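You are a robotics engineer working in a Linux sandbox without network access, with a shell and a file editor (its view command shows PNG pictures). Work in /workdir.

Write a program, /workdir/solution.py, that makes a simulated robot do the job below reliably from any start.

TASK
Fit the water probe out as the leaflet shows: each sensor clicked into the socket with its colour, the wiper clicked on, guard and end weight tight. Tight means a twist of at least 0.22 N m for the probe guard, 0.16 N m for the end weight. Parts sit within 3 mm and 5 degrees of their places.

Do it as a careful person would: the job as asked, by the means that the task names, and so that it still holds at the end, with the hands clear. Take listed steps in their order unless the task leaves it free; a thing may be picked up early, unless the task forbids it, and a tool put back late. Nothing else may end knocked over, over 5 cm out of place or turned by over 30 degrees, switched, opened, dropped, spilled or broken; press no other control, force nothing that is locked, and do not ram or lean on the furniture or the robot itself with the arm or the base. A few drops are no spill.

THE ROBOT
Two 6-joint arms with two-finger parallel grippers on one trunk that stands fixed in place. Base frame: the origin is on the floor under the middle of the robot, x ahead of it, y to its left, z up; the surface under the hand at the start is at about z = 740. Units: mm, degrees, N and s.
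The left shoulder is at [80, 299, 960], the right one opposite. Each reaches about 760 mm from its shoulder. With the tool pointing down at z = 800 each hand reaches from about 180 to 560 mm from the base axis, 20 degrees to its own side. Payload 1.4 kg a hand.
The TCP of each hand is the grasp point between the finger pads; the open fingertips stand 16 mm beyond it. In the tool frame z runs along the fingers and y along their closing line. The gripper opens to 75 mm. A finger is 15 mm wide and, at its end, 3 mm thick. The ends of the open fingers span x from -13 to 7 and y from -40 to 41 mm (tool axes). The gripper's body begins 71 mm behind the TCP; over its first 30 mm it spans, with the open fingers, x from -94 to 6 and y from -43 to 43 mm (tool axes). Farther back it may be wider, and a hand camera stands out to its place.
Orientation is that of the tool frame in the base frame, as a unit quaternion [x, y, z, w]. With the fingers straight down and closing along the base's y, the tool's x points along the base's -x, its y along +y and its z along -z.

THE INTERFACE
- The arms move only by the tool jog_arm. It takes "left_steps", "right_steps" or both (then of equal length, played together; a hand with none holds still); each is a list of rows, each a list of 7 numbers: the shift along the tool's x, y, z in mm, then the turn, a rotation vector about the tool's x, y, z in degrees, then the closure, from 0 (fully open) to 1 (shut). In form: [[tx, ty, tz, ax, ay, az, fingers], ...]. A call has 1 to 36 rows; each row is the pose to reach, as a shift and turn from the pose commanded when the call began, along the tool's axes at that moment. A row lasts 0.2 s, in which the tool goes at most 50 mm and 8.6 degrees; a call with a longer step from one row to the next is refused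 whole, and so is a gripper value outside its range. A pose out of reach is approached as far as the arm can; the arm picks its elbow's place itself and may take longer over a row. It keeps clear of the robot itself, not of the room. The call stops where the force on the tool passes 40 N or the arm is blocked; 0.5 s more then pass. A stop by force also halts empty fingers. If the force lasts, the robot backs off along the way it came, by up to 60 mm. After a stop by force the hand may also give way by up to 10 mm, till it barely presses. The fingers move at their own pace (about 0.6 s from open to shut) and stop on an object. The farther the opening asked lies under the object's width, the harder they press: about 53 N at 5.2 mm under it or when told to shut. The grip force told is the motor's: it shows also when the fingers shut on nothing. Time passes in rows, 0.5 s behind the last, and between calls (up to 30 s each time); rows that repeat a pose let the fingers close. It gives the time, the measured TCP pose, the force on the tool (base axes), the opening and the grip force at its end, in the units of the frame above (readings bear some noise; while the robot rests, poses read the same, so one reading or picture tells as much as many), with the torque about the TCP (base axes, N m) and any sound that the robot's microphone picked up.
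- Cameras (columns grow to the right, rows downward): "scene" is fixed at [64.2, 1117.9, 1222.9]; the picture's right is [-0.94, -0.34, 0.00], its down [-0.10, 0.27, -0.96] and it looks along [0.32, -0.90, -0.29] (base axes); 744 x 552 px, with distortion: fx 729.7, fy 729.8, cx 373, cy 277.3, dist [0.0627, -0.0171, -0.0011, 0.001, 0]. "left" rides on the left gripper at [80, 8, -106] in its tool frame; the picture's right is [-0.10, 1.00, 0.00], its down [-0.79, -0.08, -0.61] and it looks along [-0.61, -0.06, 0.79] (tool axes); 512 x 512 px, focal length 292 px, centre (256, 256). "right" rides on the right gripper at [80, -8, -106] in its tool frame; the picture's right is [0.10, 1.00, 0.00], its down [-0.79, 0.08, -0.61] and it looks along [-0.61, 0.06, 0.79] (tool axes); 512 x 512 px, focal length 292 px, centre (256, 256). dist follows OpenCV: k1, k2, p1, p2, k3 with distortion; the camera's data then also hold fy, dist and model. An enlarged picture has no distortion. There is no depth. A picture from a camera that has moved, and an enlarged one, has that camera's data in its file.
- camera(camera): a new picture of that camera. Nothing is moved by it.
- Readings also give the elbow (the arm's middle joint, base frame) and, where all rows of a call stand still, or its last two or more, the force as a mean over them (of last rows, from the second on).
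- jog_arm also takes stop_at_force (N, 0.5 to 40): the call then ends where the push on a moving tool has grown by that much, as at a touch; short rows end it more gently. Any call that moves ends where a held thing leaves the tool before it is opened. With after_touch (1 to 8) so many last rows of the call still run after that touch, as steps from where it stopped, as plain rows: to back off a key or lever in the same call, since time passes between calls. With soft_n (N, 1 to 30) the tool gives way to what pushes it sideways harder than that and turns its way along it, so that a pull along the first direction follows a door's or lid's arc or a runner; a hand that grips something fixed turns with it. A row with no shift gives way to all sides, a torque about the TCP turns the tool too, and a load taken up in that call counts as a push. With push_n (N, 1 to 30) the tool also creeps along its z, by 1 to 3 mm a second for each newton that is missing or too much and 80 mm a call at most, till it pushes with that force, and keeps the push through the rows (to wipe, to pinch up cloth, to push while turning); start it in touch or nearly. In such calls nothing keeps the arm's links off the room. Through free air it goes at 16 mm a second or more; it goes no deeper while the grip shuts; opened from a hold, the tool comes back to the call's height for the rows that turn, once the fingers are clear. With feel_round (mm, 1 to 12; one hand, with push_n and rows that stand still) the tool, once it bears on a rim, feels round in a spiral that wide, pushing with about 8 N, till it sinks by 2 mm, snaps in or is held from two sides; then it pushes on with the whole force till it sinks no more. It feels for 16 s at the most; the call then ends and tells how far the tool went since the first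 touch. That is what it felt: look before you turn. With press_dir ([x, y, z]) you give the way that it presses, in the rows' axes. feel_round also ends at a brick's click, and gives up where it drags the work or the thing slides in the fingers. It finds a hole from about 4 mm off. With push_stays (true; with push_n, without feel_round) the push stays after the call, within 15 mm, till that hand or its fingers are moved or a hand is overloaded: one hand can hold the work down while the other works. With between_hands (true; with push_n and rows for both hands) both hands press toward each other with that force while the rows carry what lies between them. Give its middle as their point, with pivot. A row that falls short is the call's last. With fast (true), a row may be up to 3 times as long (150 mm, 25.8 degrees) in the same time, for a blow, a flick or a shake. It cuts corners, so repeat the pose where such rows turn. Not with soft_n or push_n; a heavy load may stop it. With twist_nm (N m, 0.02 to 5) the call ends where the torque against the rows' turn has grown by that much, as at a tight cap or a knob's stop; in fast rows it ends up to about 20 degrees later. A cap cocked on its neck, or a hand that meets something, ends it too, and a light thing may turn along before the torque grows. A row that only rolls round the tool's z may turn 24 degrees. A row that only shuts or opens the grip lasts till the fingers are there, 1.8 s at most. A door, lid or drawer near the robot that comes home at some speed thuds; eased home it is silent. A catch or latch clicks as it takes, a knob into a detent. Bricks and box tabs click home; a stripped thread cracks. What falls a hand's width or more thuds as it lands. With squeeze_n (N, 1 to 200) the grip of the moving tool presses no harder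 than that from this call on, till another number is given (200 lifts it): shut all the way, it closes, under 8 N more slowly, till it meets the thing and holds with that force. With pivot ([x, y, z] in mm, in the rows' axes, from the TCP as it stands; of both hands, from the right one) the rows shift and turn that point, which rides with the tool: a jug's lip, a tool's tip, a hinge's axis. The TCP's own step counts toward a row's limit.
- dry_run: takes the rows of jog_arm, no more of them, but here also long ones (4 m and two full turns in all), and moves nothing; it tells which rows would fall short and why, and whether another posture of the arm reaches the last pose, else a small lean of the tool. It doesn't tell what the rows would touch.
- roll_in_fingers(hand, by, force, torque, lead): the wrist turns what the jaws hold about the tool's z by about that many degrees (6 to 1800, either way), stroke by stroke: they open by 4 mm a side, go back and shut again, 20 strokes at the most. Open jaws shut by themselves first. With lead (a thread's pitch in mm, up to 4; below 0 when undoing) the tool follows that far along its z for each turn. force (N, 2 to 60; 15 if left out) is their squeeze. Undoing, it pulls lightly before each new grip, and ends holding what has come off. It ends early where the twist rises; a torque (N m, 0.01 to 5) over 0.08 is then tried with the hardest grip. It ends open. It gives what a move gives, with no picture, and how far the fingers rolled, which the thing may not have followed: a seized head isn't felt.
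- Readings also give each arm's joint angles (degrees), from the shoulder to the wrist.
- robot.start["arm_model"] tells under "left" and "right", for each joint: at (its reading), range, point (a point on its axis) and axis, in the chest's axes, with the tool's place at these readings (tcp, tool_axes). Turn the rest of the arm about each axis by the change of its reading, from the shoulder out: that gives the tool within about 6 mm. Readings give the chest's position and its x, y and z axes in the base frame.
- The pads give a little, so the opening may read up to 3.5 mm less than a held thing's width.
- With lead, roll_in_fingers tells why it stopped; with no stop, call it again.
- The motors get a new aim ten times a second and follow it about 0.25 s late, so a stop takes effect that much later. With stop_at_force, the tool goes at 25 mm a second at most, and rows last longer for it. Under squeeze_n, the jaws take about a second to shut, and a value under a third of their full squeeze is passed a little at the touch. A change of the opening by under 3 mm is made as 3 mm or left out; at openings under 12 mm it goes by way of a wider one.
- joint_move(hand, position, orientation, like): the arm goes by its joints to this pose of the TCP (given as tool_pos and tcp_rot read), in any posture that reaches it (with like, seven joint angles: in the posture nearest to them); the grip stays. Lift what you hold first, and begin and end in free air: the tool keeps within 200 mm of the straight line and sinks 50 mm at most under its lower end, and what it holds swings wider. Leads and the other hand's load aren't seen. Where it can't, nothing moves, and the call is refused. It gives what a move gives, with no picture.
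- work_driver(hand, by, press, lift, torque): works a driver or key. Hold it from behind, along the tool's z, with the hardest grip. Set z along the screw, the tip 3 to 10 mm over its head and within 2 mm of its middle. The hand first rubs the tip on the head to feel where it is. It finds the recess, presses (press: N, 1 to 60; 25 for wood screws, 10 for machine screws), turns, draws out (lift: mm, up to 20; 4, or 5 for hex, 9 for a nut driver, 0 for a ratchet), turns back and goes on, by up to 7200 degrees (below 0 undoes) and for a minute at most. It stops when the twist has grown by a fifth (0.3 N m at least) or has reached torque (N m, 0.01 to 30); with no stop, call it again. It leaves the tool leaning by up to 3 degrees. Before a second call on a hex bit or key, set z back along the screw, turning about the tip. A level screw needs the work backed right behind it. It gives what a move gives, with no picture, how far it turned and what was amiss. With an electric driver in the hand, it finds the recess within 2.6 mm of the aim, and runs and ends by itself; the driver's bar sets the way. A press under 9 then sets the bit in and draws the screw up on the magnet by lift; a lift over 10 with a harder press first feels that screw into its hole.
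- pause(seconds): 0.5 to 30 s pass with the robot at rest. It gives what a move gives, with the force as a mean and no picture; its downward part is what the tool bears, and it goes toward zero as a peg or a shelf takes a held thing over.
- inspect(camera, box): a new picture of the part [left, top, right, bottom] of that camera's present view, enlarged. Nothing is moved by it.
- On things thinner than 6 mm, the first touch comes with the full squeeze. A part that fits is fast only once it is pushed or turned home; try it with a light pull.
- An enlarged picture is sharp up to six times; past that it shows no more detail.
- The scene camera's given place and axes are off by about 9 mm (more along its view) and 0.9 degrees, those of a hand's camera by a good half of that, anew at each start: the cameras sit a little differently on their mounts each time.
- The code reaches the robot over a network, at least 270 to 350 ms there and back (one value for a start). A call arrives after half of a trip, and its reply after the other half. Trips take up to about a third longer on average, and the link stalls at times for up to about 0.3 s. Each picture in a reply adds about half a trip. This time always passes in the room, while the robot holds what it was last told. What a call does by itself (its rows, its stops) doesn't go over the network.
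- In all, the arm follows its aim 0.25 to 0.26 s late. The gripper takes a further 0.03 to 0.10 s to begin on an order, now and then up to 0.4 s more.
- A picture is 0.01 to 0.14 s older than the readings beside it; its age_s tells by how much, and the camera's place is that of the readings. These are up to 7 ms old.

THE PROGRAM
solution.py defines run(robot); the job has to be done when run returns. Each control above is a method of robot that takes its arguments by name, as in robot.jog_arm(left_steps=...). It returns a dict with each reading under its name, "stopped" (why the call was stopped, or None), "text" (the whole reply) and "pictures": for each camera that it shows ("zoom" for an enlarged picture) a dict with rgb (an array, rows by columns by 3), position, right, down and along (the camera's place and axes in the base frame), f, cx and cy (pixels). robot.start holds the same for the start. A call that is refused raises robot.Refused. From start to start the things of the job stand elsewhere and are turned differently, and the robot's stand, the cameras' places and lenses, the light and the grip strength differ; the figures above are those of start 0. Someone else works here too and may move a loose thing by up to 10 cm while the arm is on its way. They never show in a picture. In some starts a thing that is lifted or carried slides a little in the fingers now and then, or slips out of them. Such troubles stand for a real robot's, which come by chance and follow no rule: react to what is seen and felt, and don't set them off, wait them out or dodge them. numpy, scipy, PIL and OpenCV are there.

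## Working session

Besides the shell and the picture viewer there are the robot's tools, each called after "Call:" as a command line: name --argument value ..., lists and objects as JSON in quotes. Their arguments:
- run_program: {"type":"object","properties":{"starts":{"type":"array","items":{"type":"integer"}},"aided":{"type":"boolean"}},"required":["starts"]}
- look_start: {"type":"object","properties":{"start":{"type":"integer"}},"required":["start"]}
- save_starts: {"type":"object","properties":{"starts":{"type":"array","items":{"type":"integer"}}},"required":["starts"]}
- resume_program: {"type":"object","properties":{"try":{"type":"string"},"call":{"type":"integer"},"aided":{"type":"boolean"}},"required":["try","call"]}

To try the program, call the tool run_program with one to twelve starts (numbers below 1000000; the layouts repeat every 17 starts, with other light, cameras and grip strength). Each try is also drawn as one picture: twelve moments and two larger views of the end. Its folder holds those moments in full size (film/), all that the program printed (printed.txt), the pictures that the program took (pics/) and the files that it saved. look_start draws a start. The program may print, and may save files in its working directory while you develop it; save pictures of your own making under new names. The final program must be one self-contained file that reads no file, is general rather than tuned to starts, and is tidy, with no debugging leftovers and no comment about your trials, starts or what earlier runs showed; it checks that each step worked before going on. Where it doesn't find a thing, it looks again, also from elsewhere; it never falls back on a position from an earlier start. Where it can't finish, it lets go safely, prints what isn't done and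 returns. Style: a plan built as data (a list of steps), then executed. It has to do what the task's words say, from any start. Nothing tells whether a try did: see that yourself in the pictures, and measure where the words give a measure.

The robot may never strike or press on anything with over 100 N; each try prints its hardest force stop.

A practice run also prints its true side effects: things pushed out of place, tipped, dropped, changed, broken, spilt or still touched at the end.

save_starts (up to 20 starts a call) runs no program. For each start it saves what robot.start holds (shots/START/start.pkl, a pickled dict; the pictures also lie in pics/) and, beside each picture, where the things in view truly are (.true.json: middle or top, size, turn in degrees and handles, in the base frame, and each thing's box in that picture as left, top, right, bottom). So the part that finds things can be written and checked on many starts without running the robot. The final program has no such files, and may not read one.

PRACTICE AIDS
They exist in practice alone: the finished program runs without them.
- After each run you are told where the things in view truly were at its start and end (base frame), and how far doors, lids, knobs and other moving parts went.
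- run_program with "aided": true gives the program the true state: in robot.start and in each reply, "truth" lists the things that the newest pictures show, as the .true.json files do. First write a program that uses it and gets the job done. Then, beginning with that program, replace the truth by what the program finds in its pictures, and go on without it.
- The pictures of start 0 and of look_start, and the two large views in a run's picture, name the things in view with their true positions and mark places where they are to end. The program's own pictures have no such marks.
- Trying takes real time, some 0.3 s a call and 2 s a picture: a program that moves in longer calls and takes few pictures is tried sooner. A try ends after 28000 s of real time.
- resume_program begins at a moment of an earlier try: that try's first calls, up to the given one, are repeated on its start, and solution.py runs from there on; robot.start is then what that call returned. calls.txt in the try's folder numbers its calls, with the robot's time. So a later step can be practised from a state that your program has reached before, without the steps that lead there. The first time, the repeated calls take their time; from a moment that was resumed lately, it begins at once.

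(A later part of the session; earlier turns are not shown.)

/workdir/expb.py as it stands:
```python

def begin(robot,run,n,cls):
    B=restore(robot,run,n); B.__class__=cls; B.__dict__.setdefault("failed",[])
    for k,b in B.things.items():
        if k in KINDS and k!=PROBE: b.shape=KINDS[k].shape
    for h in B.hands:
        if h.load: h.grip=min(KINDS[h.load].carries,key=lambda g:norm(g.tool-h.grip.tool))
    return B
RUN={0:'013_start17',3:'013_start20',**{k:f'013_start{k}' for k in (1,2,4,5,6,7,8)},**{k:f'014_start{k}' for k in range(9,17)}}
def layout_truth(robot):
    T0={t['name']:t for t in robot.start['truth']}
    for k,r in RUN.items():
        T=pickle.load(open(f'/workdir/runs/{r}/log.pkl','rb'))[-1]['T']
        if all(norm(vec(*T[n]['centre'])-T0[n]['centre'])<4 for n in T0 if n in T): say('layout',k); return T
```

```bash
cd /workdir && cat src/g_kit.py src/h_look.py
```

```text
# ------------------------------------------------------------------ the things and how they are handled

LEAFLET, HOLDER, PROBE = "leaflet", "sensor holder", "probe"
RING, SHAFT, BRUSH, GUARD, WEIGHT = "bumper ring", "wiper shaft", "wiper brush", "probe guard", "end weight"
SENSORS = [f"{colour} sensor" for colour in COLOURS]
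PARTS = [RING, *SENSORS, SHAFT, BRUSH, GUARD, WEIGHT]
LOOSE = [HOLDER, *PARTS, LEAFLET]


def standing(azimuths=(0,), height=0):
    return [upright(UP * (TABLE + height), azimuth) for azimuth in azimuths]


def lying(radius, length, step):
    return [pointing(UP * (TABLE + radius) - length / 2 * heading(azimuth), heading(azimuth))
            for azimuth in range(0, 180, step)]


class Grip:
    """A way to hold a part: its point at this height, over the spot (x, y), lies between the pads, depth beyond
    the TCP. The fingers are raised by pitch from pointing down its axis. cost ranks the grips."""

    def __init__(self, height, pitch, opening, depth=11.5, azimuth=0, spot=(0, 0), cost=0):
        self.tool = pitched(vec(*spot, height), azimuth, pitch) @ pose((-1, 0, -depth))
        self.opening, self.cost = opening, cost


class Kind:
    """A kind of thing. rests are its poses on the table and stowed those in the holder; a search tries them
    every grain (mm), by the outline of its cue."""

    def __init__(self, shape, rests, grain, cue=None, stowed=()):
        self.shape, self.rests, self.grain, self.cue, self.stowed = shape, rests, grain, cue, stowed
        self.middle = (shape.skin().min(0) + shape.skin().max(0)) / 2


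class Part(Kind):
    """A thing to be fitted. seat is its place on the probe. On its way down it enters something narrow at each of
    the gates, below blind it hides the probe from the camera, it is let down to rest without force, and the fingers
    leave it at let_go (all in mm above the seat).
    It can be fitted with any of its grips, and carried with those of carries too. A round part may be
    held and seated at any turn about its axis."""

    def __init__(self, *kind, seat, gates, rest, grips, carries=(), let_go=0, blind=0, squeeze=200, is_round=True):
        super().__init__(*kind)
        self.seat, self.gates, self.rest, self.let_go, self.blind = seat, gates, rest, let_go, blind
        self.grips, self.carries, self.squeeze, self.is_round = grips, [*grips, *carries], squeeze, is_round
        self.spins = [upright((0, 0, 0), spin) for spin in (range(0, 360, 5) if is_round else [0])]


class Screw(Part):
    """A part that is screwed home with one of its wrenches (grips) till the twist (N m) is reached."""

    def __init__(self, *kind, twist, wrenches, **part):
        super().__init__(*kind, **part)
        self.twist, self.wrenches = twist, wrenches


def rod(shape, length, cue, socket, height, gates):
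    """A sensor or the wiper shaft. The shallow grips take it from the table."""
    deep = [Grip(height, pitch, 25, 8, cost=abs(pitch - 48) / 3) for pitch in (48, 40, 58)]
    shallow = [Grip(height - 7, pitch, 25, depth, cost=pitch / 6) for pitch, depth in ((50, 17), (60, 15.6), (72, 14))]
    across = [Grip(length / 2, way * (90 + lean), 25, 11.7 + abs(lean) / 8)
              for way in (-1, 1) for lean in (0, -20, 20, -40, 40)]
    return Part(shape, lying(6, length, 10) + standing(height=-0.8) + standing(height=25), 4, cue, standing(height=4),
                seat=pose((*socket, -12)), gates=gates, rest=1, grips=deep + shallow, carries=across)


KINDS = {
    PROBE: Kind(probe_shape(False), standing(height=PROBE_HEIGHT), 8, CUES["blue"]),
    LEAFLET: Kind(leaflet_shape(), standing(range(-140, -20, 4)), 10),
    HOLDER: Kind(holder_shape(), standing(range(0, 180, 8)), 9, DARK),
    RING: Part(ring_shape(), standing(), 5, CUES["orange"], seat=pose((0, 0, -25)), gates=[25], rest=21, let_go=22,
               squeeze=25, grips=[Grip(11.9, pitch, 22, spot=(0, side * 27.6), cost=abs(pitch - 45) / 1.5)
                                  for pitch in (45, 50, 54, 35) for side in (-1, 1)]),
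    **{name: rod(sensor_shape(colour), 78, CUES[colour], SOCKETS[colour], 66, [12])
       for name, colour in zip(SENSORS, COLOURS)},
    SHAFT: rod(shaft_shape(), 102, None, (0, 0), 90, [78, 12]),
    BRUSH: Part(brush_shape(), [], 3, None, standing(range(0, 360, 15), 26), seat=upright((0, 0, 67.3), 180), gates=[7.8], rest=1, is_round=False,
                grips=[Grip(23, pitch, 34, 11, azimuth, cost=10 * (azimuth != 180))
                       for pitch in (48, 58) for azimuth in (0, -14, 14, 180)]
                + [Grip(23, pitch, 46, 11, azimuth, spot=(7, 0), cost=3) for pitch in (48, 58) for azimuth in (-90, 90)]),
    GUARD: Screw(guard_shape(), lying(29, 132, 12) + standing(), 8, DARK, seat=pose((0, 0, -14)), gates=[110, 80, 14],
                 rest=6, blind=40, twist=0.22, wrenches=[Grip(15, 80, 75, 4), Grip(15, 75, 75, 5, cost=2)],
                 grips=[Grip(15, pitch, 75, depth, cost=abs(pitch - 80) / 4 + depth / 2 - 2)
                        for pitch in (60, 70, 80, 90, 100) for depth in (4, 9)],
                 carries=[Grip(height, pitch, 75, depth, cost=depth / 2) for height in (13, 114) for depth in (4, 11)
                          for pitch in (-130, -110, -90, -75, -67, -58, -45, 50, 70, 90, 110, 130)]),
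    WEIGHT: Screw(weight_shape(), standing(), 4, None, seat=pose((0, 0, 110)), gates=[8], rest=6, twist=0.16,
                  wrenches=[Grip(19, 70, 75, 8), Grip(19, 80, 75, 8, cost=1), Grip(19, 60, 75, 9, cost=2)],
                  grips=[Grip(17, pitch, 75, cost=abs(pitch - 47) / 3) for pitch in (47, 52, 40)],
                  carries=[Grip(17, pitch, 75) for pitch in (30, 15, 0)]),
}
TAMPS = [Grip(21, pitch, 54, 16) for pitch in (35, 45, 55)]


# ------------------------------------------------------------------ finding the things

def lookout(hand, turn, out=210, pitch=25):
    """A pose from which the hand's camera overlooks the table, turned outward by so many degrees."""
    return pitched(arm_base(hand.side) + out * heading(turn * hand.side) + 115 * UP, turn * hand.side, pitch)


def around(body, margin=0):
    skin = apply(body.pose, body.shape.skin())
    return np.vstack([skin + margin * way for way in (*np.eye(3), *-np.eye(3))])


def levelled(at, middle):
    """The pose turned about its middle till its axis is upright or level, whichever is nearer."""
    axis = np.sign(at[2, 2]) * UP if abs(at[2, 2]) > 0.7 else unit(at[:3, 2] * (1, 1, 0))
    return turned(at, swing(at[:3, 2], axis), apply(at, middle))


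class Bench:
    """The two hands and what they know of the bench."""

    def __init__(self, robot):
        self.link, self.room = Link(robot), Room({"trunk": Body(trunk_shape(), pose())})
        self.hands, self.things, self.fitted, self.failed = self.link.hands, self.room.things, [], []

    def miss(self, name):
        """Takes the thing off the list of what stands where. Returns its last pose."""
        return self.things.pop(name).pose

    def is_on_table(self, name):
        thing = self.things[name]
        return apply(thing.pose, thing.shape.skin())[:, 2].min() < TABLE + 3 and (
            name not in (*SENSORS, SHAFT) or thing.pose[2, 2] < 0.5)

    def travel(self, hand, goal, **options):
        """Takes the tool to the goal by a free way, after parking the other hand."""
        for other in self.hands:
            if other is not hand and norm(other.tool[:3, 3] - lookout(other, 50)[:3, 3]) > 20:
                self.drive(other, lookout(other, 50))
        self.drive(hand, goal, **options)

    def drive(self, hand, goal, **options):
        load = None if hand.load is None else apply(hand.held, KINDS[hand.load].shape.skin())
        for _ in range(3):
            gap = max(hand.gap, 75 * (1 - hand.closure))
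            route = self.room.route(hand, goal, gap, load) or self.room.route(hand, goal, gap, load, margin=7)
            if route is None:
                raise Trouble(f"the {hand.name} hand finds no free way")
            if not hand.go(*route, **options):
                return
        raise Trouble(f"the {hand.name} arm is held up")

    def overviews(self):
        """Pictures of the table from one lookout after another."""
        left, right = self.hands
        for hand, *place in ((left, -35), (left, 0), (right, -35), (right, 0), (right, -25, 370, 33),
                             (left, -25, 370, 33), (left, 35), (left, 10, 370, 33), (right, 10, 370, 33),
                             (right, 30), (right, -55, 330, 33), (left, -55, 330, 33)):
            self.travel(hand, lookout(hand, *place))
            yield hand, hand.wide_view()

    def sight_probe(self, hand, radius, depths=(0,)):
        """Looks at the probe, which also shows how the hand truly points."""
        probe = self.things[PROBE]
        seen = Body(probe.shape, probe.pose, slack(radius, radius / 6))
        view = hand.view(around(Body(KINDS[PROBE].shape, probe.pose), radius / 2))
        view.blockers += self.room.others(PROBE)
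        score = settle(view, seen, radius, depths=depths)
        dump("probe", view, [seen]); say("probe", round(score, 2), seen.pose[:3, 3])  # DEV
        if score > 0.6:
            probe.pose = self.link.reconcile(hand, seen.pose)
            say("offsets", hand.offsets, probe.pose[:3, 3], azimuth_of(probe.pose[:3, 0]))  # DEV
        return score > 0.6

    def find_probe(self):
        kind, shape = KINDS[PROBE], probe_shape()
        for hand, wide in self.overviews():
            found = scan(wide, kind.shape, kind.rests, (450, 100), 600, kind.grain, kind.cue)
            for score, at in itertools.islice(found, 3):
                if score < 0.25:
                    break
                body = Body(kind.shape, at, slack(25, 4))
                view = hand.view(around(body, 25))
                settle(view, body, 25, depths=(-45, -30, -15, 0, 15, 30, 45))
                trials = [Body(shape, body.pose @ upright((0, 0, 0), turn), slack(4, 5)) for turn in range(0, 360, 8)]
                body = max(trials, key=lambda trial: view.agreement(trial, within=1.2)[0])
                score = settle(view, body, 4)
                dump("find", view, [body]); say("find probe", round(score, 2), body.pose[:3, 3])  # DEV
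                if score > 0.7:
                    self.things[PROBE] = Body(shape, self.link.reconcile(hand, body.pose))
                    return
        raise Trouble("the probe is not to be seen")

    def get_bearings(self):
        """Finds the probe, and by it and by the fingers how each hand and its camera truly sit."""
        for hand in self.hands:
            for turn in (0, 25, -25, 50):
                self.drive(hand, lookout(hand, turn))
                if hand.measure_mount() > 0.6:
                    break
        self.find_probe()
        for hand in self.hands:
            for turn, pitch, back in ((0, 25, 200), (-35, 55, 30), (0, 40, 40), (35, 55, 30)):
                top = self.things[PROBE].pose[:3, 3]
                azimuth = azimuth_of(top - arm_base(hand.side)) + turn
                poses = [pitched(top + 90 * UP - (back + more) * heading(azimuth), azimuth, pitch - more / 8)
                         for more in range(0, 200, 20)]
                easy = self.room.ease(hand, poses, 75) > 22
                if easy.any():
                    self.travel(hand, poses[easy.argmax()])
                    self.sight_probe(hand, 12 if len(hand.sightings) > 1 else 40, (-20, 0, 20))

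    def is_clear(self, name, at, *but):
        """Whether the thing, at this pose, would keep out of the known things but these."""
        skins = [(body.shape, apply(inv(body.pose) @ at, KINDS[name].shape.skin())) for body in self.room.others(*but)]
        return all(shape.distance(skin).min() > -6 and norm(skin.mean(0) - shape.skin().mean(0)) > 22
                   for shape, skin in skins)

    def candidates(self, wide, name, fallen):
        """Places in this picture at which the thing may be. What belongs in the holder is looked for on the table
        only if it is the one that may have fallen."""
        kind, middle, holder = KINDS[name], self.things[PROBE].pose[:3, 3], self.things.get(HOLDER)

        def best(rests, middle, radius, is_possible):
            found = scan(wide, kind.shape, rests, middle, radius, kind.grain, kind.cue)
            likely = itertools.takewhile(lambda trial: trial[0] > 0.22, found)
            return itertools.islice((at for _, at in likely if is_possible(at)), 2)

        if holder and kind.stowed:
            yield from best(kind.stowed, holder.pose[:3, 3], 110, lambda at: self.is_clear(name, at, HOLDER)
                            and (abs(inv(holder.pose) @ at)[:2, 3] < (105, 9)).all())
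        if name == fallen or not kind.stowed:
            for _, rests in itertools.groupby(kind.rests, lambda at: name == fallen and round(at[2, 3])):
                yield from best(list(rests), middle, 480, lambda at: self.is_clear(name, at)
                                and wide.is_blank(Body(kind.shape, at)))

    def measure(self, view, name, at, radius, tilt, doubt, enough):
        """Finds a thing within radius (mm) of this pose; one that lies may, with this doubt, point the other way.
        Returns the agreement, which counts less where the share of it that shows is under enough, and the pose."""
        kind, ways, trials = KINDS[name], [(0, 1)], []
        view.blockers += self.room.others(name)
        if abs(at[2, 2]) < 0.5 and doubt:
            ways = [(end + turn, weight) for end, weight in ((0, 1), (180, doubt)) for turn in (-10, -5, 0, 5, 10)]
        for turn, weight in ways:
            body = Body(kind.shape, turned(at, turn * UP, apply(at, kind.middle)),
                        slack((radius / 2, radius / 2, radius / 3), (tilt, tilt, 8)))
            settle(view, body, radius, depths=(-radius / 2, 0, radius / 2))
            share, count = view.agreement(body)
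            shown = count / max(len(view.outline(body, whole=True)[0]), 1)
            trials.append((weight * share * min(1, shown / enough), body.pose))
        return max(trials, key=lambda trial: trial[0])

    def confirm(self, hand, name, at):
        """Looks closely at a place where a thing may be. Returns the agreement and the pose."""
        kind = KINDS[name]
        view = hand.view(around(Body(kind.shape, at), 2 * kind.grain))
        score, seen = self.measure(view, name, at, 2.5 * kind.grain, 1, doubt=1, enough=0.5)
        rise = (apply(seen, kind.middle) - apply(at, kind.middle))[2]
        note("confirm", view, [Body(kind.shape, seen)], hand, name, round(score, 2), apply(seen, kind.middle).round(), round(rise), true_rel(name), at=at)  # DEV
        if score < 0.5 or abs(rise) > 12 or not view.is_blank(Body(kind.shape, seen)):
            return 0, at
        ray = view.outline(Body(kind.shape, seen))[0].mean(0) - view.eye
        seen = levelled(shifted(seen, -rise * ray / ray[2]), kind.middle)
        return score * self.is_clear(name, seen, HOLDER), seen

    def search(self, names, fallen=None):
        """Looks over the table till these things are found beyond doubt, or there is nowhere left to look from."""
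        best = dict.fromkeys(names, (0.55, None))
        for name in names:
            self.things.pop(name, None)
        for hand, wide in self.overviews():
            for name in (name for name in names if name not in self.things):
                wide.blockers[1:] = self.room.others()
                for at in self.candidates(wide, name, fallen):
                    best[name] = max(best[name], self.confirm(hand, name, at), key=lambda trial: trial[0])
                    if best[name][0] > 0.72 and name != fallen:
                        break
                if best[name][0] > 0.72 + 0.1 * (name == fallen):
                    self.things[name] = Body(KINDS[name].shape, best[name][1])
            if all(name in self.things for name in names):
                return
        self.things.update({name: Body(KINDS[name].shape, at) for name, (_, at) in best.items() if at is not None})

    def bare_table(self):
        """Charts where the table is bare, but for the known things. Returns a test for points over it."""
        spots = np.insert(10.0 * np.indices((90, 160)).reshape(2, -1).T - (0, 800), 2, TABLE, axis=1)
        by_thing = np.any([body.shape.distance(apply(inv(body.pose), spots + 15 * UP)) < 30
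                           for body in self.room.others("trunk")], axis=0)
        votes = np.where(by_thing, 99.0, -0.5)
        for _, wide in itertools.islice(self.overviews(), 10):
            pixels = wide.project(spots)
            shown = wide.contains(pixels, 8) & (wide.depth(spots) > 50) & ~wide.hidden(spots, self.room.others())
            votes += shown * np.where(wide.like_table(pixels), 1, -1)
        bare = cv2.erode((votes > 0).reshape(90, 160).astype(np.uint8), np.ones((7, 7)), borderValue=0)
        return lambda points: sample(bare, (points[None, :, 1::-1] + (800, 0)) / 10)[0] > 0
```

```bash
cd /workdir && cat src/i_plan.py src/j_handle.py
```

```text
# ------------------------------------------------------------------ choosing hands and grips

HANDY = 10


class Choice:
    """A hand, a grip and the tool pose that takes it, with how comfortable that is and where it is to lead."""

    def __init__(self, ease, hand, grip, tool, goal=None):
        self.ease, self.hand, self.grip, self.tool, self.goal = ease, hand, grip, tool, goal


def backed(tools, back, lift):
    """Tool poses drawn back along the level part of the fingers, and lifted."""
    tools = np.array(tools)
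    tools[..., :3, 3] += lift * UP - back * tools[..., :3, 2] * (1, 1, 0)
    return tools


def best_of(choices, failed=()):
    """The most comfortable choice. A hand and grip count less for each time that they are listed as failed."""
    return max((choice for choice in choices if choice.ease > 0), default=None,
               key=lambda choice: choice.ease * 0.6 ** failed.count((choice.hand, choice.grip)))


def holding(room, hand, name, at, grip, lifts=(30, 60), in_sight=True, near=None):
    """The best way for this hand to hold the part with this grip at a pose, and to go up from there, turned little
    from the tool pose near. The arm is stiffest where the fingers point straight away from its base."""
    part, room = KINDS[name], room.but(name)
    tools = np.array([at @ spin @ grip.tool for spin in part.spins])
    tools = tools[(arm_posture(hand.side, tools, hand.offsets)[0] > 3) & (abs(tools[:, 2, 1]) < 0.6)]
    if near is not None:
        tools = tools[tools[:, :3, 1] @ near[:3, 1] > np.cos(np.radians(14))] if KINDS[name].is_round else tools
    if not len(tools):
        return Choice(-99, hand, grip, None)
    ease = room.plus(name, Body(part.shape, at)).ease(hand, tools, grip.opening)
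    for lift in lifts:
        free = ease > 0
        if free.any():
            ease[free] = np.minimum(ease[free], room.ease(hand, backed(tools[free], 0, lift), grip.opening))
    share = 1 - abs(tools[:, 2, 1]) - 0.3 * abs(tools[:, :3, 1] @ unit((at[:3, 3] - arm_base(hand.side)) * (1, 1, 0)))
    if in_sight:
        eyes = backed(tools, 25, 25) @ vec(80, 8 * hand.side, -106, 1)
        share *= np.where(room.screened(apply(at, part.middle) + 4 * UP, eyes[:, :3]), 0.3, 1)
    ease = np.where(ease > 0, ease * share, ease + share - 1)
    return Choice(ease.max(), hand, grip, tools[ease.argmax()])


def seating(room, hand, name, grip):
    part = KINDS[name]
    lowest = room.things[PROBE].pose @ part.seat @ pose((0, 0, part.let_go))
    return holding(room, hand, name, lowest, grip, (part.gates[0] / 2, part.gates[0] + 20), False)


def picks(room, hands, name, at, seatings):
    """The ways to take the part from this pose that also let it be fitted. seatings caches the latter."""
    for hand in hands:
        for grip in KINDS[name].grips:
            if (hand, grip) not in seatings:
                seatings[hand, grip] = seating(room, hand, name, grip).ease
            if seatings[hand, grip] > 0:
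                choice = holding(room, hand, name, at, grip)
                low, high = sorted((choice.ease, seatings[hand, grip]))
                choice.ease = low * (0.8 + high / 120) * (1 - grip.cost / 30)
                yield choice


def free_places(room, name, at, is_bare):
    """Poses on bare table in which the part keeps clear of the other things, the handiest first,
    each with the effort of getting there."""
    part, others = KINDS[name], room.others(name)
    middle = apply(at, part.middle)
    turns = range(-180, 180, 30) if not part.is_round or at[2, 2] < 0.5 else [0]
    moves = [(norm((x, y)) / 30 + abs(turn) / 60, vec(x, y, 0), turn)
             for x in range(-300, 101, 50) for y in range(-250, 251, 50) for turn in turns]
    for effort, shift, turn in sorted(moves, key=lambda move: move[0]):
        place = shifted(turned(at, turn * UP, middle), shift)
        skin = apply(place, part.shape.skin())
        if is_bare(skin).all() and all(body.shape.distance(apply(inv(body.pose), skin)).min() > 30 for body in others):
            yield place, effort


def stagings(room, hands, name, at, is_bare, seatings):
    """Ways to carry the part to a pose on the table from which it can be taken to be fitted."""
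    carries = [holding(room, hand, name, at, grip) for hand in hands for grip in KINDS[name].carries]
    carries = sorted((carry for carry in carries if carry.ease > 0), key=lambda carry: carry.grip.cost - carry.ease)
    for place, effort in free_places(room, name, at, is_bare) if carries else ():
        onward = best_of(picks(room, hands, name, place, seatings))
        if onward is None or onward.ease < HANDY:
            continue
        for carry in carries[:12]:
            tools = [shifted(place @ inv(at) @ carry.tool, lift * UP) for lift in (0, 30, 60)]
            ease = min(room.but(name).ease(carry.hand, tools, carry.grip.opening).min(), carry.ease, 1.4 * onward.ease)
            if ease > 0:
                yield Choice(ease * (1 - (carry.grip.cost + effort) / 50), carry.hand, carry.grip, carry.tool, place)


def sweeps(room, hands, name, working):
    """The ways to screw the part home: each with the tool pose at which a stroke begins, and the stroke's angle."""
    part, home = KINDS[name], room.things[PROBE].pose @ KINDS[name].seat
    room, seat = room.plus(name, Body(part.shape, home)), home[:3, 3]
    for hand in hands:
        for grip in part.wrenches:
            ahead = azimuth_of(seat - arm_base(hand.side))
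            tools = np.array([upright(seat, ahead + turn) @ grip.tool for turn in range(55, -56, -5)])
            ease = room.ease(hand, tools, 75)
            for least in (16, 6):
                edges = np.flatnonzero(np.diff(np.r_[0, ease > least, 0]))
                for first, end in zip(edges[::2], edges[1::2]):
                    angle = 5 * (end - 1 - first)
                    merit = angle - 90 + 4 * least - 5 * grip.cost + 15 * (hand is working)
                    yield Choice(merit, hand, grip, tools[first], angle)


# ------------------------------------------------------------------ picking up and putting down

TOUCH = 4.5


class Handler(Bench):
    """Picks parts up, carries them and lets them down."""

    def reach(self, hand, goal, within=0.8, tries=3):
        """A short move. What friction leaves undone is made up for by coming once more from the same side."""
        run_up = shifted(goal, 8 * unit((hand.tool - goal)[:3, 3]))
        for again in range(tries):
            stopped = hand.go(run_up, run_up, goal, stride=8) if again else hand.go(goal, stride=10)
            say("reach", again, (hand.tool - goal)[:3, 3])  # DEV
            if stopped or norm(hand.tool[:3, 3] - goal[:3, 3]) < within:
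                return

    def lower(self, hand, goal, step=5):
        """Takes the command straight down to the goal. Ends at a touch: the tool stays behind, or the force grows."""
        hand.aim, before = hand.tool, hand.force
        while hand.aim[2, 3] > goal[2, 3] + 0.1:
            drift = (goal - hand.tool)[:3, 3] * (1, 1, 0)
            drop = min(step, hand.aim[2, 3] - goal[2, 3])
            if hand.move(shifted(hand.aim, 0.4 * drift - drop * UP), stride=4):
                return
            if hand.tool[2, 3] > hand.aim[2, 3] + TOUCH or norm(hand.force - before) > 15:
                return hand.ease_off()

    def look_at(self, hand, name, radius):
        """Measures a thing anew within radius (mm) of its place. Returns whether it is there."""
        thing = self.things[name]
        view = hand.view(around(thing, radius / 2))
        score, seen = self.measure(view, name, thing.pose, radius, 1.5, doubt=0.92 * (radius > 9), enough=0.28)
        note("look", view, [Body(thing.shape, seen)], hand, name, round(score, 2), seen[:3, 3], (seen - thing.pose)[:3, 3], rotvec_of(seen @ inv(thing.pose)), true_rel(name))  # DEV
        if score > 0.55:
            thing.pose = seen
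        return score > 0.55

    def look_at_load(self, hand, view=None):
        """Measures how the load sits in the fingers, which it may have slid or swung in."""
        shape, tool = KINDS[hand.load].shape, hand.tool
        spin = slack(0, (0, 0, 0 if KINDS[hand.load].is_round else 3), hand.load_pose[:3, :3])
        pinch, best = along(tool, 9), (0, None)
        for radius, swings in ((3, [0]), (12, range(-30, 31, 10))):
            if view is None or radius > 3:
                view = hand.view(around(Body(shape, hand.load_pose), 2 * radius - 6))
                view.blockers += self.room.others()
            for angle in swings:
                seen = Body(shape, turned(hand.load_pose, angle * tool[:3, 1], pinch))
                lever = np.eye(6)
                lever[:3, 3:] = np.radians(np.cross(np.eye(3), seen.pose[:3, 3] - pinch).T)
                seen.slack = lever @ slack((radius / 3, 0.3, radius / 3), (0.8, 3, 0.8), tool[:3, :3]) @ lever.T + spin
                best = max(best, (settle(view, seen, radius), seen), key=lambda trial: trial[0])
            note("load", view, [best[1] or seen], hand, hand.load, round(best[0], 2), (inv(tool) @ (best[1] or seen).pose - hand.held)[:3, 3], rotvec_of(inv(tool) @ (best[1] or seen).pose @ inv(hand.held)))  # DEV
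            if best[0] > 0.5:
                hand.held = inv(tool) @ best[1].pose
                return

    def stand_off(self, choice, name, back, lift):
        """A pose back from the grip, with a free way to it, from which the camera sees the part well."""
        hand, thing = choice.hand, self.things[name]

        def merit(stand):
            way = self.room.ease(hand, line_of(choice.tool, stand, 10, 90), choice.grip.opening)
            lens = hand.lens(stand)
            seen = len(lens.outline(thing, self.room.others())[0]) / len(lens.outline(thing, whole=True)[0])
            return min(way.min(), 0) + min(way[-1], 15) / 15 + min(seen, 0.7) - (stand - choice.tool)[2, 3] / 300

        return max((backed(choice.tool, share * back, lift + more) for more in (0, 15, 40) for share in (1, 0.5, 0)),
                   key=merit)

    def pick(self, name, choice):
        hand, grip, part = choice.hand, choice.grip, KINDS[name]
        hand.closure = 1 - grip.opening / 75
        for radius, back, lift in ((25, 45, 60), (6, 25, 15)):
            self.travel(hand, self.stand_off(choice, name, back, lift))
            if not self.look_at(hand, name, radius):
                self.miss(name)
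                raise Trouble(f"the {name} is not where it was")
            choice = holding(self.room, hand, name, self.things[name].pose, grip, near=choice.tool)
            if choice.ease < -2.5:
                raise Trouble(f"the {name} cannot be reached")
        stand = hand.tool
        self.reach(hand, choice.tool)
        hand.set_gap(0, squeeze_n=part.squeeze)
        say("gripped", hand.gap, (inv(choice.tool) @ hand.tool)[:3, 3])  # DEV
        if hand.gap < 1.5:
            hand.set_gap(grip.opening, squeeze_n=200)
            hand.go(stand)
            raise Trouble(f"the fingers missed the {name}")
        miss = (inv(hand.tool) @ choice.tool)[:3, 3] * (1, 0, 1)
        hand.origin = self.miss(name)
        hand.held = shifted(inv(choice.tool) @ hand.origin, miss)
        hand.load, hand.grip, hand.width = name, grip, hand.gap
        line = hand.tool
        for lift in (12, 42):
            hand.go(shifted(line, lift * UP), stride=10)
        self.look_at_load(hand)

    def let_go(self, hand, at, opening=None):
        """Opens the fingers, leaving the load at this pose, and takes them away."""
        self.things[hand.load], hand.load = Body(KINDS[hand.load].shape, at), None
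        hand.set_gap(opening or hand.grip.opening, squeeze_n=200)
        self.withdraw(hand)

    def withdraw(self, hand):
        """Takes the open fingers away from what they are next to."""
        gap, tool = hand.gap, hand.tool
        aways = [backed(tool, back, lift) for back, lift in ((25, 20), (10, 30), (0, 30), (45, 5))]
        hand.go(max(aways, key=lambda away: self.room.ease(hand, line_of(tool, away, 10, 90), gap).round().sum()),
                stride=12)

    def put_down(self, hand, place):
        """Lets the load down on the table, in this pose."""
        goal = place @ inv(hand.held)
        self.travel(hand, shifted(goal, 40 * UP))
        self.look_at_load(hand)
        middle = KINDS[hand.load].middle
        level = levelled(hand.load_pose, middle)
        place = shifted(level, apply(place, middle) - apply(level, middle))
        goal = place @ inv(hand.held)
        self.reach(hand, shifted(goal, 10 * UP))
        self.lower(hand, shifted(goal, -8 * UP), step=3)
        hand.ease_off()
        self.let_go(hand, place)

    def take(self, name):
        """Picks the part up so that it can be fitted, after setting it down more handily if need be."""
        for hand in self.hands:
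            if hand.load == name:
                return hand
        seatings = {}
        for staged in range(3):
            at = self.things[name].pose
            choice = best_of(picks(self.room, self.hands, name, at, seatings), self.failed)
            if choice is None or choice.ease < HANDY and not staged and self.is_on_table(name):
                ways = stagings(self.room, self.hands, name, at, self.bare_table(), seatings)
                choice = best_of(itertools.islice(ways, 40), self.failed) or choice
            if choice is None:
                break
            say("choice", name, choice.hand.name, KINDS[name].carries.index(choice.grip), round(choice.ease), choice.goal is not None)  # DEV
            try:
                self.pick(name, choice)
            except Trouble:
                if name in self.things:
                    self.failed.append((choice.hand, choice.grip))
                raise
            if choice.goal is None:
                return choice.hand
            self.put_down(choice.hand, choice.goal)
        self.miss(name)
        raise Trouble(f"neither hand can take the {name}")
```

```bash
cd /workdir && cat src/k_fit.py src/l_main.py
```

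```text
# ------------------------------------------------------------------ fitting the parts

THREAD_PITCH = 2.0
HARDEST_PUSH = 56
FINGERTIP = vec(6, 0, 16)


class Fitter(Handler):
    """Brings parts to the probe and makes them fast."""

    def seat_of(self, name):
        return self.things[PROBE].pose @ KINDS[name].seat

    def see_probe(self, hand, also=(), near=None):
        """The probe's pose as this hand sees it from where it is, and the picture, which shows these bodies too.
        near is where it was last seen while the arm is bent by a load."""
        at = self.things[PROBE].pose if near is None else near
        whole = Group((self.things[PROBE].shape, pose()), *((KINDS[name].shape, KINDS[name].seat) for name in self.fitted))
        top = max([0] + [KINDS[name].seat[2, 3] + 2 * KINDS[name].middle[2] for name in self.fitted])
        low = min([max(top - 95, -28)] + [(body.pose - at)[2, 3] - 40 for body in also])
        rims = [28 * heading(azimuth) + z * UP for azimuth in range(0, 360, 45) for z in (low, top)]
        for radius, enough in ((6 if near is None else 10, 0.55), (14, 0.45)):
            seen = Body(whole, at, slack(radius, 0.4))
            view = hand.view(np.vstack([apply(at, rims), *map(around, also)]))
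            view.blockers += [body for body in self.room.others(PROBE, *self.fitted) if body not in also]
            score = settle(view, seen, radius, also)
            note("probe", view, [seen, *also], hand, hand.load, round(score, 2), (seen.pose - at)[:3, 3], rotvec_of(seen.pose @ inv(at)), fitted=list(self.fitted))  # DEV
            if score > enough:
                view.blockers.append(seen)
                return seen.pose, view
        raise Trouble("the probe is not to be made out")

    def see_seat(self, hand):
        """Measures the load and its seat in one picture. Returns the seat's pose."""
        part = KINDS[hand.load]
        probe, view = self.see_probe(hand, [Body(part.shape, hand.load_pose)])
        self.look_at_load(hand, view)
        say("rel", rel(hand, probe @ part.seat), true_rel(hand.load))  # DEV
        return probe @ part.seat

    def gauge(self, hand, name, highest):
        """How far above its seat the part sits. If it is not there, it counts as missing."""
        part = KINDS[name]
        probe, view = self.see_probe(hand, [self.things[name]])
        self.seat_seen = seat = probe @ part.seat
        trials = []
        for height, spin in itertools.product(np.arange(0, highest + 1, 1.5), [0] if part.is_round else [0, -8, 8]):
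            trial = Body(part.shape, seat @ upright(height * UP, spin), slack((0.5, 0.5, 1), (0.4, 0.4, 3)))
            fit([view], [trial], (1, 0.7, 0.5, 0.4))
            trials.append((view.agreement(trial)[0] - abs(spin) / 200, inv(seat) @ trial.pose))
        score, off = max(trials, key=lambda trial: trial[0])
        best = Body(part.shape, seat @ off)  # DEV
        note("gauge", view, [best], hand, name, round(view.agreement(best)[0], 2), (inv(seat) @ best.pose)[:3, 3], rotvec_of(inv(seat) @ best.pose), true_rel(name))  # DEV
        if score < 0.6:
            self.miss(name)
            return None
        self.things[name].pose = self.seat_of(name) @ upright(off[2, 3] * UP, azimuth_of(off[:3, 0]))
        return off[2, 3]

    def is_on_seat(self, name, highest):
        if name not in self.things:
            return False
        off = (inv(self.seat_of(name)) @ self.things[name].pose)[:3, 3]
        return norm(off[:2]) < 3 and -2 < off[2] < highest

    def tool_for(self, hand, seat, height):
        """The tool pose, turned least from the present one, that holds the load this high above its seat."""
        at, now = seat @ pose((0, 0, height)), hand.load_pose
        if KINDS[hand.load].is_round:
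            at = pose(at[:3, 3], rotation(swing(now[:3, 2], at[:3, 2])) @ now[:3, :3])
        return at @ inv(hand.held)

    def align(self, hand, height):
        """Brings the load this high above its seat. Returns the seat.
        Each correction ends with the same little motion, so that the joints' friction stays alike."""
        for _ in range(6):
            seat = self.see_seat(hand)
            goal = self.tool_for(hand, seat, height)
            off = (goal @ hand.held - hand.load_pose)[:3, 3]
            if norm(off[:2]) < 0.9 and abs(off[2]) < 2.5 and norm(rotvec_of(goal @ inv(hand.tool))) < 1.5:
                break
            hand.go(shifted(goal, 4 * UP + 2 * goal[:3, 1]), goal, stride=5)
        return seat

    def circle(self, hand, about, radius):
        """Bears down lightly and goes round this tool pose, so that the load drops into what it has just missed."""
        bearing = nudged(about, give(hand.side, about, -5 * UP))
        inward = azimuth_of(arm_base(hand.side) - about[:3, 3])
        hand.move(*(shifted(bearing, radius * heading(inward + turn)) for turn in range(-30, 390, 30)), bearing)
        hand.ease_off()

    def enter(self, hand, seat, gate, below):
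        """Lets the load down through one of its gates, and on to below if nothing holds it up.
        What is to drop to its seat only has to be centred, as a fingertip may keep it from going in."""
        part = KINDS[hand.load]
        inside = max(gate - 2, (gate + part.rest) / 2)
        for radius in (0, 2, 3.5, 5, 6.5):
            if radius:
                self.circle(hand, self.tool_for(hand, seat, gate - 2), radius)
            self.lower(hand, self.tool_for(hand, seat, max(below, gate - 12)), step=4)
            say("lowered", gate, radius, round(hand.height_over(seat), 1), hand.force, true_rel(hand.load))  # DEV
            if gate < part.blind:
                if hand.height_over(seat) < gate - 6:
                    return
                seat = shifted(seat, hand.force * (0.08, 0.08, 0))
                continue
            aside, height = hand.off(self.see_seat(hand))
            if height < inside and aside < 4.5 or part.let_go and radius and aside < 1.2:
                if below < gate - 12:
                    self.lower(hand, self.tool_for(hand, seat, below), step=12)
                return
            if aside > 2.5:
                hand.go(self.tool_for(hand, seat, gate + 6), stride=5)
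                seat = self.align(hand, gate + 4)
        raise Trouble(f"the {hand.load} does not go in")

    def insert(self, hand):
        """Takes the load over its seat and down through its gates, till it rests."""
        name, part = hand.load, KINDS[hand.load]
        choice = seating(self.room, hand, name, hand.grip)
        if choice.ease <= 0:
            raise Trouble(f"the {name} cannot be brought to its place")
        seat = self.seat_of(name)
        self.travel(hand, shifted(choice.tool, (part.gates[0] + 20 - part.let_go) * UP))
        for gate, below in zip(part.gates, [gate + 4 for gate in part.gates[1:]] + [part.rest - 1.5]):
            if gate > part.blind:
                seat = self.align(hand, gate + 4)
            self.enter(hand, seat, gate, below)

    def press(self, hand):
        """Pushes straight down, harder and harder, till it clicks or gives way; then takes the push back.
        The arm bends more than its readings tell, so the camera keeps the tool on its line.
        Returns whether the load may have latched, as it has not merely slid."""
        line, eased, gone = hand.tool, hand.aim, np.zeros(3)
        first = probe = self.see_probe(hand)[0]
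        try:
            for force in range(4, HARDEST_PUSH, 4):
                harder = nudged(hand.aim, give(hand.side, line, -4 * UP))
                if self.link.heard_click() or hand.move(shifted(harder, -0.8 * gone * (1, 1, 0)), stride=2, turn=1):
                    break
                probe, depth = self.see_probe(hand, near=probe)[0], gone[2]
                gone = (first @ inv(probe) @ hand.tool - line)[:3, 3]
                say("press", force, (hand.tool - line)[:3, 3], "true", gone, hand.force, self.link.heard_click())  # DEV
                if norm(gone[:2]) > 6 or depth - gone[2] > 2:
                    return False
                if force > 8 and depth - gone[2] > 0.65:
                    break
            return True
        finally:
            hand.move(shifted(eased, min(gone[2], 0) * UP), stride=4)

    def resists_pull(self, hand):
        """Whether the load stays where it is at a light pull."""
        line, eased, before = hand.tool, hand.aim, self.see_probe(hand)[0]
        hand.move(shifted(line, 8 * UP), stride=2)
        risen = (before @ inv(self.see_probe(hand, near=before)[0]) @ hand.tool - line)[2, 3]
        say("pull", round(risen, 2), hand.force, true_rel(hand.load))  # DEV
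        hand.move(eased, stride=2)
        return risen < 0.8 and not self.link.heard_pop()

    def find_again(self, name):
        """Looks for a part that is not where it was: first on the probe, then on the table."""
        part = KINDS[name]
        self.things[name] = Body(part.shape, self.seat_of(name))
        choice = best_of(seating(self.room, hand, name, grip) for hand in self.hands for grip in part.grips)
        self.travel(choice.hand, self.stand_off(choice, name, 45, 15))
        if self.gauge(choice.hand, name, part.gates[-1]) is None:
            self.search([thing for thing in LOOSE if thing not in self.fitted], fallen=name)
        if name not in self.things:
            raise Trouble(f"the {name} is nowhere to be seen")

    def height_of(self, hand, name, highest=9):
        height = self.gauge(hand, name, highest)
        if height is None:
            raise Trouble(f"the {name} is not on the probe")
        return height

    def tamp(self, name):
        """Presses the ring down with a fingertip on either side of the neck. Returns the hand."""
        seat = self.seat_of(name)
        self.things[name] = Body(KINDS[name].shape, seat)
        choice = best_of(holding(self.room, hand, name, seat, grip) for hand in self.hands for grip in TAMPS)
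        if choice is None:
            raise Trouble(f"the {name} cannot be reached")
        hand = choice.hand
        hand.closure = 1 - choice.grip.opening / 75
        self.travel(hand, shifted(choice.tool, 28 * UP))
        tool = self.see_probe(hand)[0] @ inv(self.things[PROBE].pose) @ choice.tool
        self.reach(hand, shifted(tool, 24 * UP))
        self.lower(hand, shifted(tool, -11 * UP), step=4)
        hand.go(shifted(tool, 28 * UP), stride=12)
        return hand

    def slip_on(self, name):
        """Lets the ring go over the neck, down which it slides; if it sticks, it is pressed down."""
        if not self.is_on_seat(name, 25):
            hand = self.take(name)
            say("engagement", apply(inv(hand.held), FINGERTIP)[2])  # DEV
            if apply(inv(hand.held), FINGERTIP)[2] < 1.2:
                self.put_down(hand, hand.origin)
                raise Trouble(f"the {name} sits too deep in the fingers")
            self.insert(hand)
            self.let_go(hand, self.seat_of(name), 14)
            height = self.gauge(hand, name, 24)
            if height is not None and height < 1.5:
                return
        if self.height_of(self.tamp(name), name, 24) > 1.5:
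            raise Trouble(f"the {name} is stuck on the neck")

    def square_up(self, hand, name):
        """Turns a part that is not round, and the shaft under it, till it points the way that the leaflet shows."""
        for _ in range(3):
            off = inv(self.seat_of(name)) @ self.things[name].pose
            skew = azimuth_of(off[:3, 0])
            if KINDS[name].is_round or abs(skew) < 2.5:
                return
            self.reach(hand, self.seat_seen @ off @ hand.grip.tool)
            hand.set_gap(0)
            hand.move(turned(hand.aim, -skew * UP, self.seat_seen[:3, 3]), rest=1)
            hand.set_gap(hand.grip.opening)
            self.withdraw(hand)
            self.height_of(hand, name)

    def click_in(self, name):
        """Sets the part into its socket and presses till it is heard to click or resists a pull."""
        if self.link.heard_click() and self.is_on_seat(name, 2):
            return
        hand = self.take(name)
        self.link.sounds = ""
        self.insert(hand)
        for _ in range(5):
            may_hold = self.press(hand)
            clicked = self.link.heard_click()
            aside, height = (0, 0) if clicked else hand.off(self.see_seat(hand))
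            if aside > 4.5:
                break
            if clicked or may_hold and height < 2.5 and self.resists_pull(hand):
                self.let_go(hand, self.seat_of(name))
                if self.height_of(hand, name) < (2 if clicked else 0.9) and not self.link.heard_pop():
                    return self.square_up(hand, name)
                break
            self.link.sounds = ""
        raise Trouble(f"the {name} has not clicked in")

    def turn(self, hand, axis, angle, **options):
        """Turns the command clockwise about the vertical through axis, following the thread down."""
        turns = np.linspace(0, angle, 1 + int(np.ceil(angle / 7)))[1:]
        return hand.move(*(shifted(turned(hand.aim, -turn * UP, axis), -turn / 360 * THREAD_PITCH * UP)
                           for turn in turns), turn=7.1, **options)

    def tighten(self, hand, axis, twist):
        """Turns on in small steps. Returns whether the torque has shown well over this twist several times."""
        shown = 0
        for _ in range(10):
            self.turn(hand, axis, 3, rest=2)
            shown += hand.twist_about(axis) > twist + 0.2
            say("twist", round(hand.twist_about(axis), 2))  # DEV
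            if shown == 3:
                return True
        return False

    def screw_on(self, name):
        """Sets the part on its thread, turns it a little so that it stays, and screws it home."""
        part, hand = KINDS[name], None
        if not self.is_on_seat(name, part.rest + 1):
            hand = self.take(name)
            self.insert(hand)
            axis = hand.load_pose[:3, 3]
            ahead = [turned(hand.tool, -turn * UP, axis) for turn in range(5, 50, 5)]
            self.turn(hand, axis, 5 * np.cumprod(self.room.ease(hand, ahead, 75) > 10).sum() + 1)
            self.let_go(hand, self.seat_of(name) @ pose((0, 0, part.rest)))
        self.screw_home(name, hand)

    def screw_home(self, name, hand):
        """Turns the part stroke by stroke till it is down on its seat and tight."""
        part = KINDS[name]
        sweep = best_of(sweeps(self.room, self.hands, name, hand))
        if sweep is None:
            raise Trouble(f"there is no room to turn the {name}")
        hand, axis = sweep.hand, self.seat_of(name)[:3, 3]
        hand.closure, start = 0, shifted(sweep.tool, part.rest * UP)
        self.travel(hand, backed(start, 50, 10))
        self.reach(hand, backed(start, 15, 0), tries=1)
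        tight = False
        for _ in range(int(3 * 360 * part.rest / THREAD_PITCH / sweep.goal)):
            height = self.height_of(hand, name)
            if tight and height < 1.2:
                return self.withdraw(hand)
            axis = self.seat_seen[:3, 3]
            start = shifted(sweep.tool, axis - self.seat_of(name)[:3, 3] + height * UP)
            self.reach(hand, start, within=1.2, tries=2)
            hand.set_gap(0, squeeze_n=150 * part.twist + 5)
            stopped = self.turn(hand, axis, sweep.goal, twist_nm=0.3)
            left = sweep.goal - wrap(azimuth_of(start[:3, 1]) - azimuth_of(hand.tool[:3, 1]))
            say("stroke", hand.gap, round(left), round(hand.twist_about(axis), 2), bool(stopped), true_rel(name))  # DEV
            tight = bool(stopped) and left > 30 and self.tighten(hand, axis, part.twist)
            hand.set_gap(75)
            back = wrap(azimuth_of(start[:3, 1]) - azimuth_of(hand.tool[:3, 1]))
            way_back = [turned(start, -turn * UP, axis) for turn in np.linspace(back, 0, 2 + int(back / 6))]
            hand.move(*way_back, turn=7.1, rest=1)
        raise Trouble(f"the {name} does not get tight")

    def tick_off(self, name):
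        self.fitted.append(name)
        self.things[name].pose = self.seat_of(name)

    def get_free(self):
        """Opens empty fingers and takes them out of whatever they were at."""
        for hand in self.hands:
            if hand.load is None and hand.closure > 0.9:
                hand.set_gap(min(hand.gap + 20, 75), squeeze_n=200)
                self.withdraw(hand)

    def stand_back(self):
        """Puts back what a hand still holds, and parks the hands."""
        for hand in 2 * self.hands:
            with contextlib.suppress(Trouble):
                if hand.load:
                    self.put_down(hand, hand.origin)
        self.get_free()
        for hand in self.hands:
            with contextlib.suppress(Trouble):
                self.drive(hand, lookout(hand, 50))


# ------------------------------------------------------------------ the job

ATTEMPTS = 6


def plan_for(bench):
    """The leaflet's steps: each a part and the way to make it fast. Far sockets are filled before near ones."""
    probe = bench.things[PROBE].pose
    sensors = sorted(SENSORS, key=lambda name: -norm((probe @ KINDS[name].seat)[:3, 3] - arm_base(1)))
    return [(RING, bench.slip_on),
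            *((name, bench.click_in) for name in sensors),
            (SHAFT, bench.click_in),
            (BRUSH, bench.click_in),
            (GUARD, bench.screw_on),
            (WEIGHT, bench.screw_on)]


def carry_out(bench, name, fasten):
    """One step of the plan, taken up again from where things stand if it does not work out."""
    for attempt in range(1, ATTEMPTS + 1):
        checkpoint(bench.link.robot, bench, name); say("STEP", name, round(_time.process_time()), bench.link.reading["t"])  # DEV
        try:
            bench.get_free()
            if name not in bench.things and all(hand.load != name for hand in bench.hands):
                bench.find_again(name)
            fasten(name)
            return bench.tick_off(name)
        except Trouble as trouble:
            say("TROUBLE", trouble, true_rel(name))  # DEV
            if attempt == ATTEMPTS:
                raise
            print(f"Trying again: {trouble}.")


def run(robot):
    bench = begin(robot, *RESUME, Fitter) if RESUME else Fitter(robot)  # DEV
    try:
        if not RESUME:  # DEV
            bench.get_bearings()
            bench.search(LOOSE)
        for name, fasten in plan_for(bench):
            if name in bench.fitted: continue  # DEV
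            carry_out(bench, name, fasten)
    except (Trouble, robot.Refused) as trouble:
        print(f"Stopped: {trouble}.")
    except Exception: say(traceback.format_exc()[-900:]); print("CRASH")  # DEV
    bench.stand_back()
    left = [name for name in PARTS if name not in bench.fitted]
    print(f"Not done: {', '.join(left)}." if left else "The probe is fitted out.")
    save_log()  # DEV
```

```bash
cd /workdir && rm -rf src_bak9 && cp -r src src_bak9 && cat sub.py && cat exp0.py && cat verdict.py && grep -n "least_squares\|\.ray(\|on_level\|view\.slack\|\.slack = " src/*.py devhooks.py expb.py | cut -c1-160; python3 -c "import pyflakes" ; python3 -c "import pycodestyle"
```

```text
import os
def sub(f,a,b):
    f='/workdir/'+f if os.path.exists('/workdir/'+f) else f'/workdir/src/{f}.py'
    s=open(f).read(); assert s.count(a)==1,(f,a,s.count(a)); open(f,'w').write(s.replace(a,b))
"""per-run verdict from the last truth logged (aided dev runs)"""
import sys,glob,re
for d in sorted(sum((glob.glob(f'/workdir/runs/{p}_*') for p in sys.argv[1:]),[])):
    s=open(d+'/say.txt').read(); p=open(d+'/printed.txt').read().strip().split('\n')
    low=re.findall(r'lowered (\S+) (\S+)',s); circ=sum(r!='0' for _,r in low)
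    print(d[14:],'| circles',circ,'pulls',s.count('] pull'),'presses',len(re.findall(r'\] press 4 ',s)),'pop',len(re.findall(r'\bpop',s)),'thud',s.count('thud'),'|',' / '.join(p)[:230])
src/a_geom.py:9:from scipy.optimize import least_squares
src/d_vision.py:9:        self.shape, self.pose, self.slack = shape, at.copy(), slack
src/d_vision.py:87:    def on_level(self, pixel, z):
src/d_vision.py:88:        ray = self.ray(pixel)
src/j_handle.py:54:                seen.slack = lever @ slack((radius / 3, 0.3, radius / 3), (0.8, 3, 0.8), tool[:3, :3]) @ lever.T + spinTraceback (most recent call last):
  File "<string>", line 1, in <module>
    import pyflakes
ModuleNotFoundError: No module named 'pyflakes'
Traceback (most recent call last):
  File "<string>", line 1, in <module>
    import pycodestyle
ModuleNotFoundError: No module named 'pycodestyle'
```

```bash
cd /workdir && cat devhooks.py expb.py | cut -c1-200
```

```text
# ---- development hooks (not part of the final program)
import pickle, os, sys, time as _time, traceback
np.set_printoptions(precision=2,suppress=True,linewidth=220)
_say=open('say.txt','a',buffering=1); LOG=[]; CALLS=[]; _N=[0]; _LAST={}
def say(*a): print(f'[{_N[0]}]',*a,file=_say)
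_call0=Link.call
def _call(self,control,**arguments):
    try: r=_call0(self,control,**arguments)
    except Exception as e:
        say('REFUSED',control,e); raise
    _N[0]+=1
    CALLS.append(dict(n=_N[0],control=control,args=arguments,reply={k:v for k,v in r.items() if k not in('pictures','arm_model')},aims=[x.as_read(x.aim) for x in self.hands]))
    if 'truth' in r: _LAST['truth']={t['name']:t for t in r['truth']}
    if control in('jog_arm','pause','joint_move','roll_in_fingers'):
        h=[x for x in self.hands if x.name+'_steps' in arguments or arguments.get('hand')==x.name]
        extra=[l for l in r['text'].split('\n') if not l.startswith(('left_','right_','chest','t:','left joints','right joints'))]
        for x in h[:2] or self.hands[:1]:
            rows=arguments.get(x.name+'_steps'); e=''
            if rows:
                g=x.truly(x.as_read(x.aim)@pose(rows[-1][:3],rotation(rows[-1][3:6]))); e=f"n{len(rows)} err {x.tool[:3,3]-g[:3,3]} {rotvec_of(x.tool@inv(g))}"
            say(f"  {x.name[0]} t{r['t']} {x.tool[:3,3]} {e} F{r[x.name+'_wrist_force']} T{r[x.name+'_wrist_torque']} gap {x.gap}/{r[x.name+'_finger_force']}",{k:(np.round(v,2).tolist()) for k,v in ar
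    return r
Link.call=_call
def dump(tag,view,bodies=(),g=0.7):
    im=(255*(view.rgb/255.)**g).astype(np.uint8)
    cols=[(255,0,255),(0,255,255),(255,255,0),(255,128,0),(0,255,0),(255,255,255),(255,0,0)]
    for k,b in enumerate(bodies):
        for p in view.outline(b,bodies)[1]: cv2.circle(im,(int(p[0]*8+.5),int(p[1]*8+.5)),5,cols[k%7],-1,cv2.LINE_AA,3)
    cv2.putText(im,f'{_N[0]} {tag}',(4,16),0,0.5,(255,255,0),1)
    os.makedirs('dbg',exist_ok=True); cv2.imwrite(f'dbg/{_N[0]:04d}_{tag}.jpg',im[...,::-1],[1,88])
def keep(tag,view,**kw):
    LOG.append(dict(tag=tag,n=_N[0],rgb=view.rgb,pose=view.pose.copy(),f=view.f,centre=view.centre,**kw))
def save_log(): pickle.dump(LOG,open('log.pkl','wb')); pickle.dump(CALLS,open('calls.pkl','wb'))
class _P(pickle.Pickler):
    def persistent_id(self,o):
        if o is _LAST.get('robot'): return 'robot'
        if (isinstance(o,type) or type(o).__name__=='function') and globals().get(o.__name__) is o: return 'g:'+o.__name__
class _U(pickle.Unpickler):
    def persistent_load(self,p): return _LAST['robot'] if p=='robot' else globals()[p[2:]]
def checkpoint(robot,obj,tag=''):
    _LAST['robot']=robot; os.makedirs('ck',exist_ok=True)
    _P(open(f'ck/{_N[0]}.pkl','wb')).dump(obj); say('CHECKPOINT',_N[0],tag)
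def restore(robot,run,n):
    _LAST['robot']=robot; _N[0]=n
    return _U(open(f'/workdir/runs/{run}/ck/{n}.pkl','rb')).load()

TN={'bumper ring':'bumper ring','green sensor':'green oxygen sensor','blue sensor':'blue acidity sensor','yellow sensor':'yellow turbidity sensor','red sensor':'red conductivity sensor','wiper shaft':
def from_truth(T):
    out={}
    for n,tn in TN.items():
        if tn not in T: continue
        t=T[tn]; c=vec(*t['centre'])
        if n==GUARD and t['tilt']>45: at=pointing(c-66*heading(t['yaw']),heading(t['yaw']))
        else: at=upright((c[0],c[1],t['foot_top_z'][0]),t['yaw'])
        out[n]=Body(KINDS[n].shape,at)
    return out

def note(tag,view,bodies,hand,name,*a,**kw):
    say(tag,name,*a); dump(tag+'_'+str(name).split()[-1 if name not in SENSORS else 0],view,bodies)
    ok,j=cv2.imencode('.jpg',view.rgb[...,::-1],[1,95])
    LOG.append(dict(tag=tag,n=_N[0],jpg=j,pose=view.pose.copy(),f=view.f,centre=view.centre,name=name,hand=hand.name,tool=hand.tool,gap=hand.gap,poses=[b.pose.copy() for b in bodies],T=_LAST.get('trut
def rel(h,P):
    r=inv(P)@h.tool@h.held; return np.r_[r[:3,3],np.degrees(r[:2,2])].round(1)
def true_rel(n):
    t=_LAST.get('truth',{}).get(TN[n]); return t and ('T',*map(int,t['centre'][:2]),int(t['foot_top_z'][0]),int(t['yaw']),t['tilt'])

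def begin(robot,run,n,cls):
    B=restore(robot,run,n); B.__class__=cls; B.__dict__.setdefault("failed",[])
    for k,b in B.things.items():
        if k in KINDS and k!=PROBE: b.shape=KINDS[k].shape
    for h in B.hands:
        if h.load: h.grip=min(KINDS[h.load].carries,key=lambda g:norm(g.tool-h.grip.tool))
    return B
RUN={0:'013_start17',3:'013_start20',**{k:f'013_start{k}' for k in (1,2,4,5,6,7,8)},**{k:f'014_start{k}' for k in range(9,17)}}
def layout_truth(robot):
    T0={t['name']:t for t in robot.start['truth']}
    for k,r in RUN.items():
        T=pickle.load(open(f'/workdir/runs/{r}/log.pkl','rb'))[-1]['T']
        if all(norm(vec(*T[n]['centre'])-T0[n]['centre'])<4 for n in T0 if n in T): say('layout',k); return T
```

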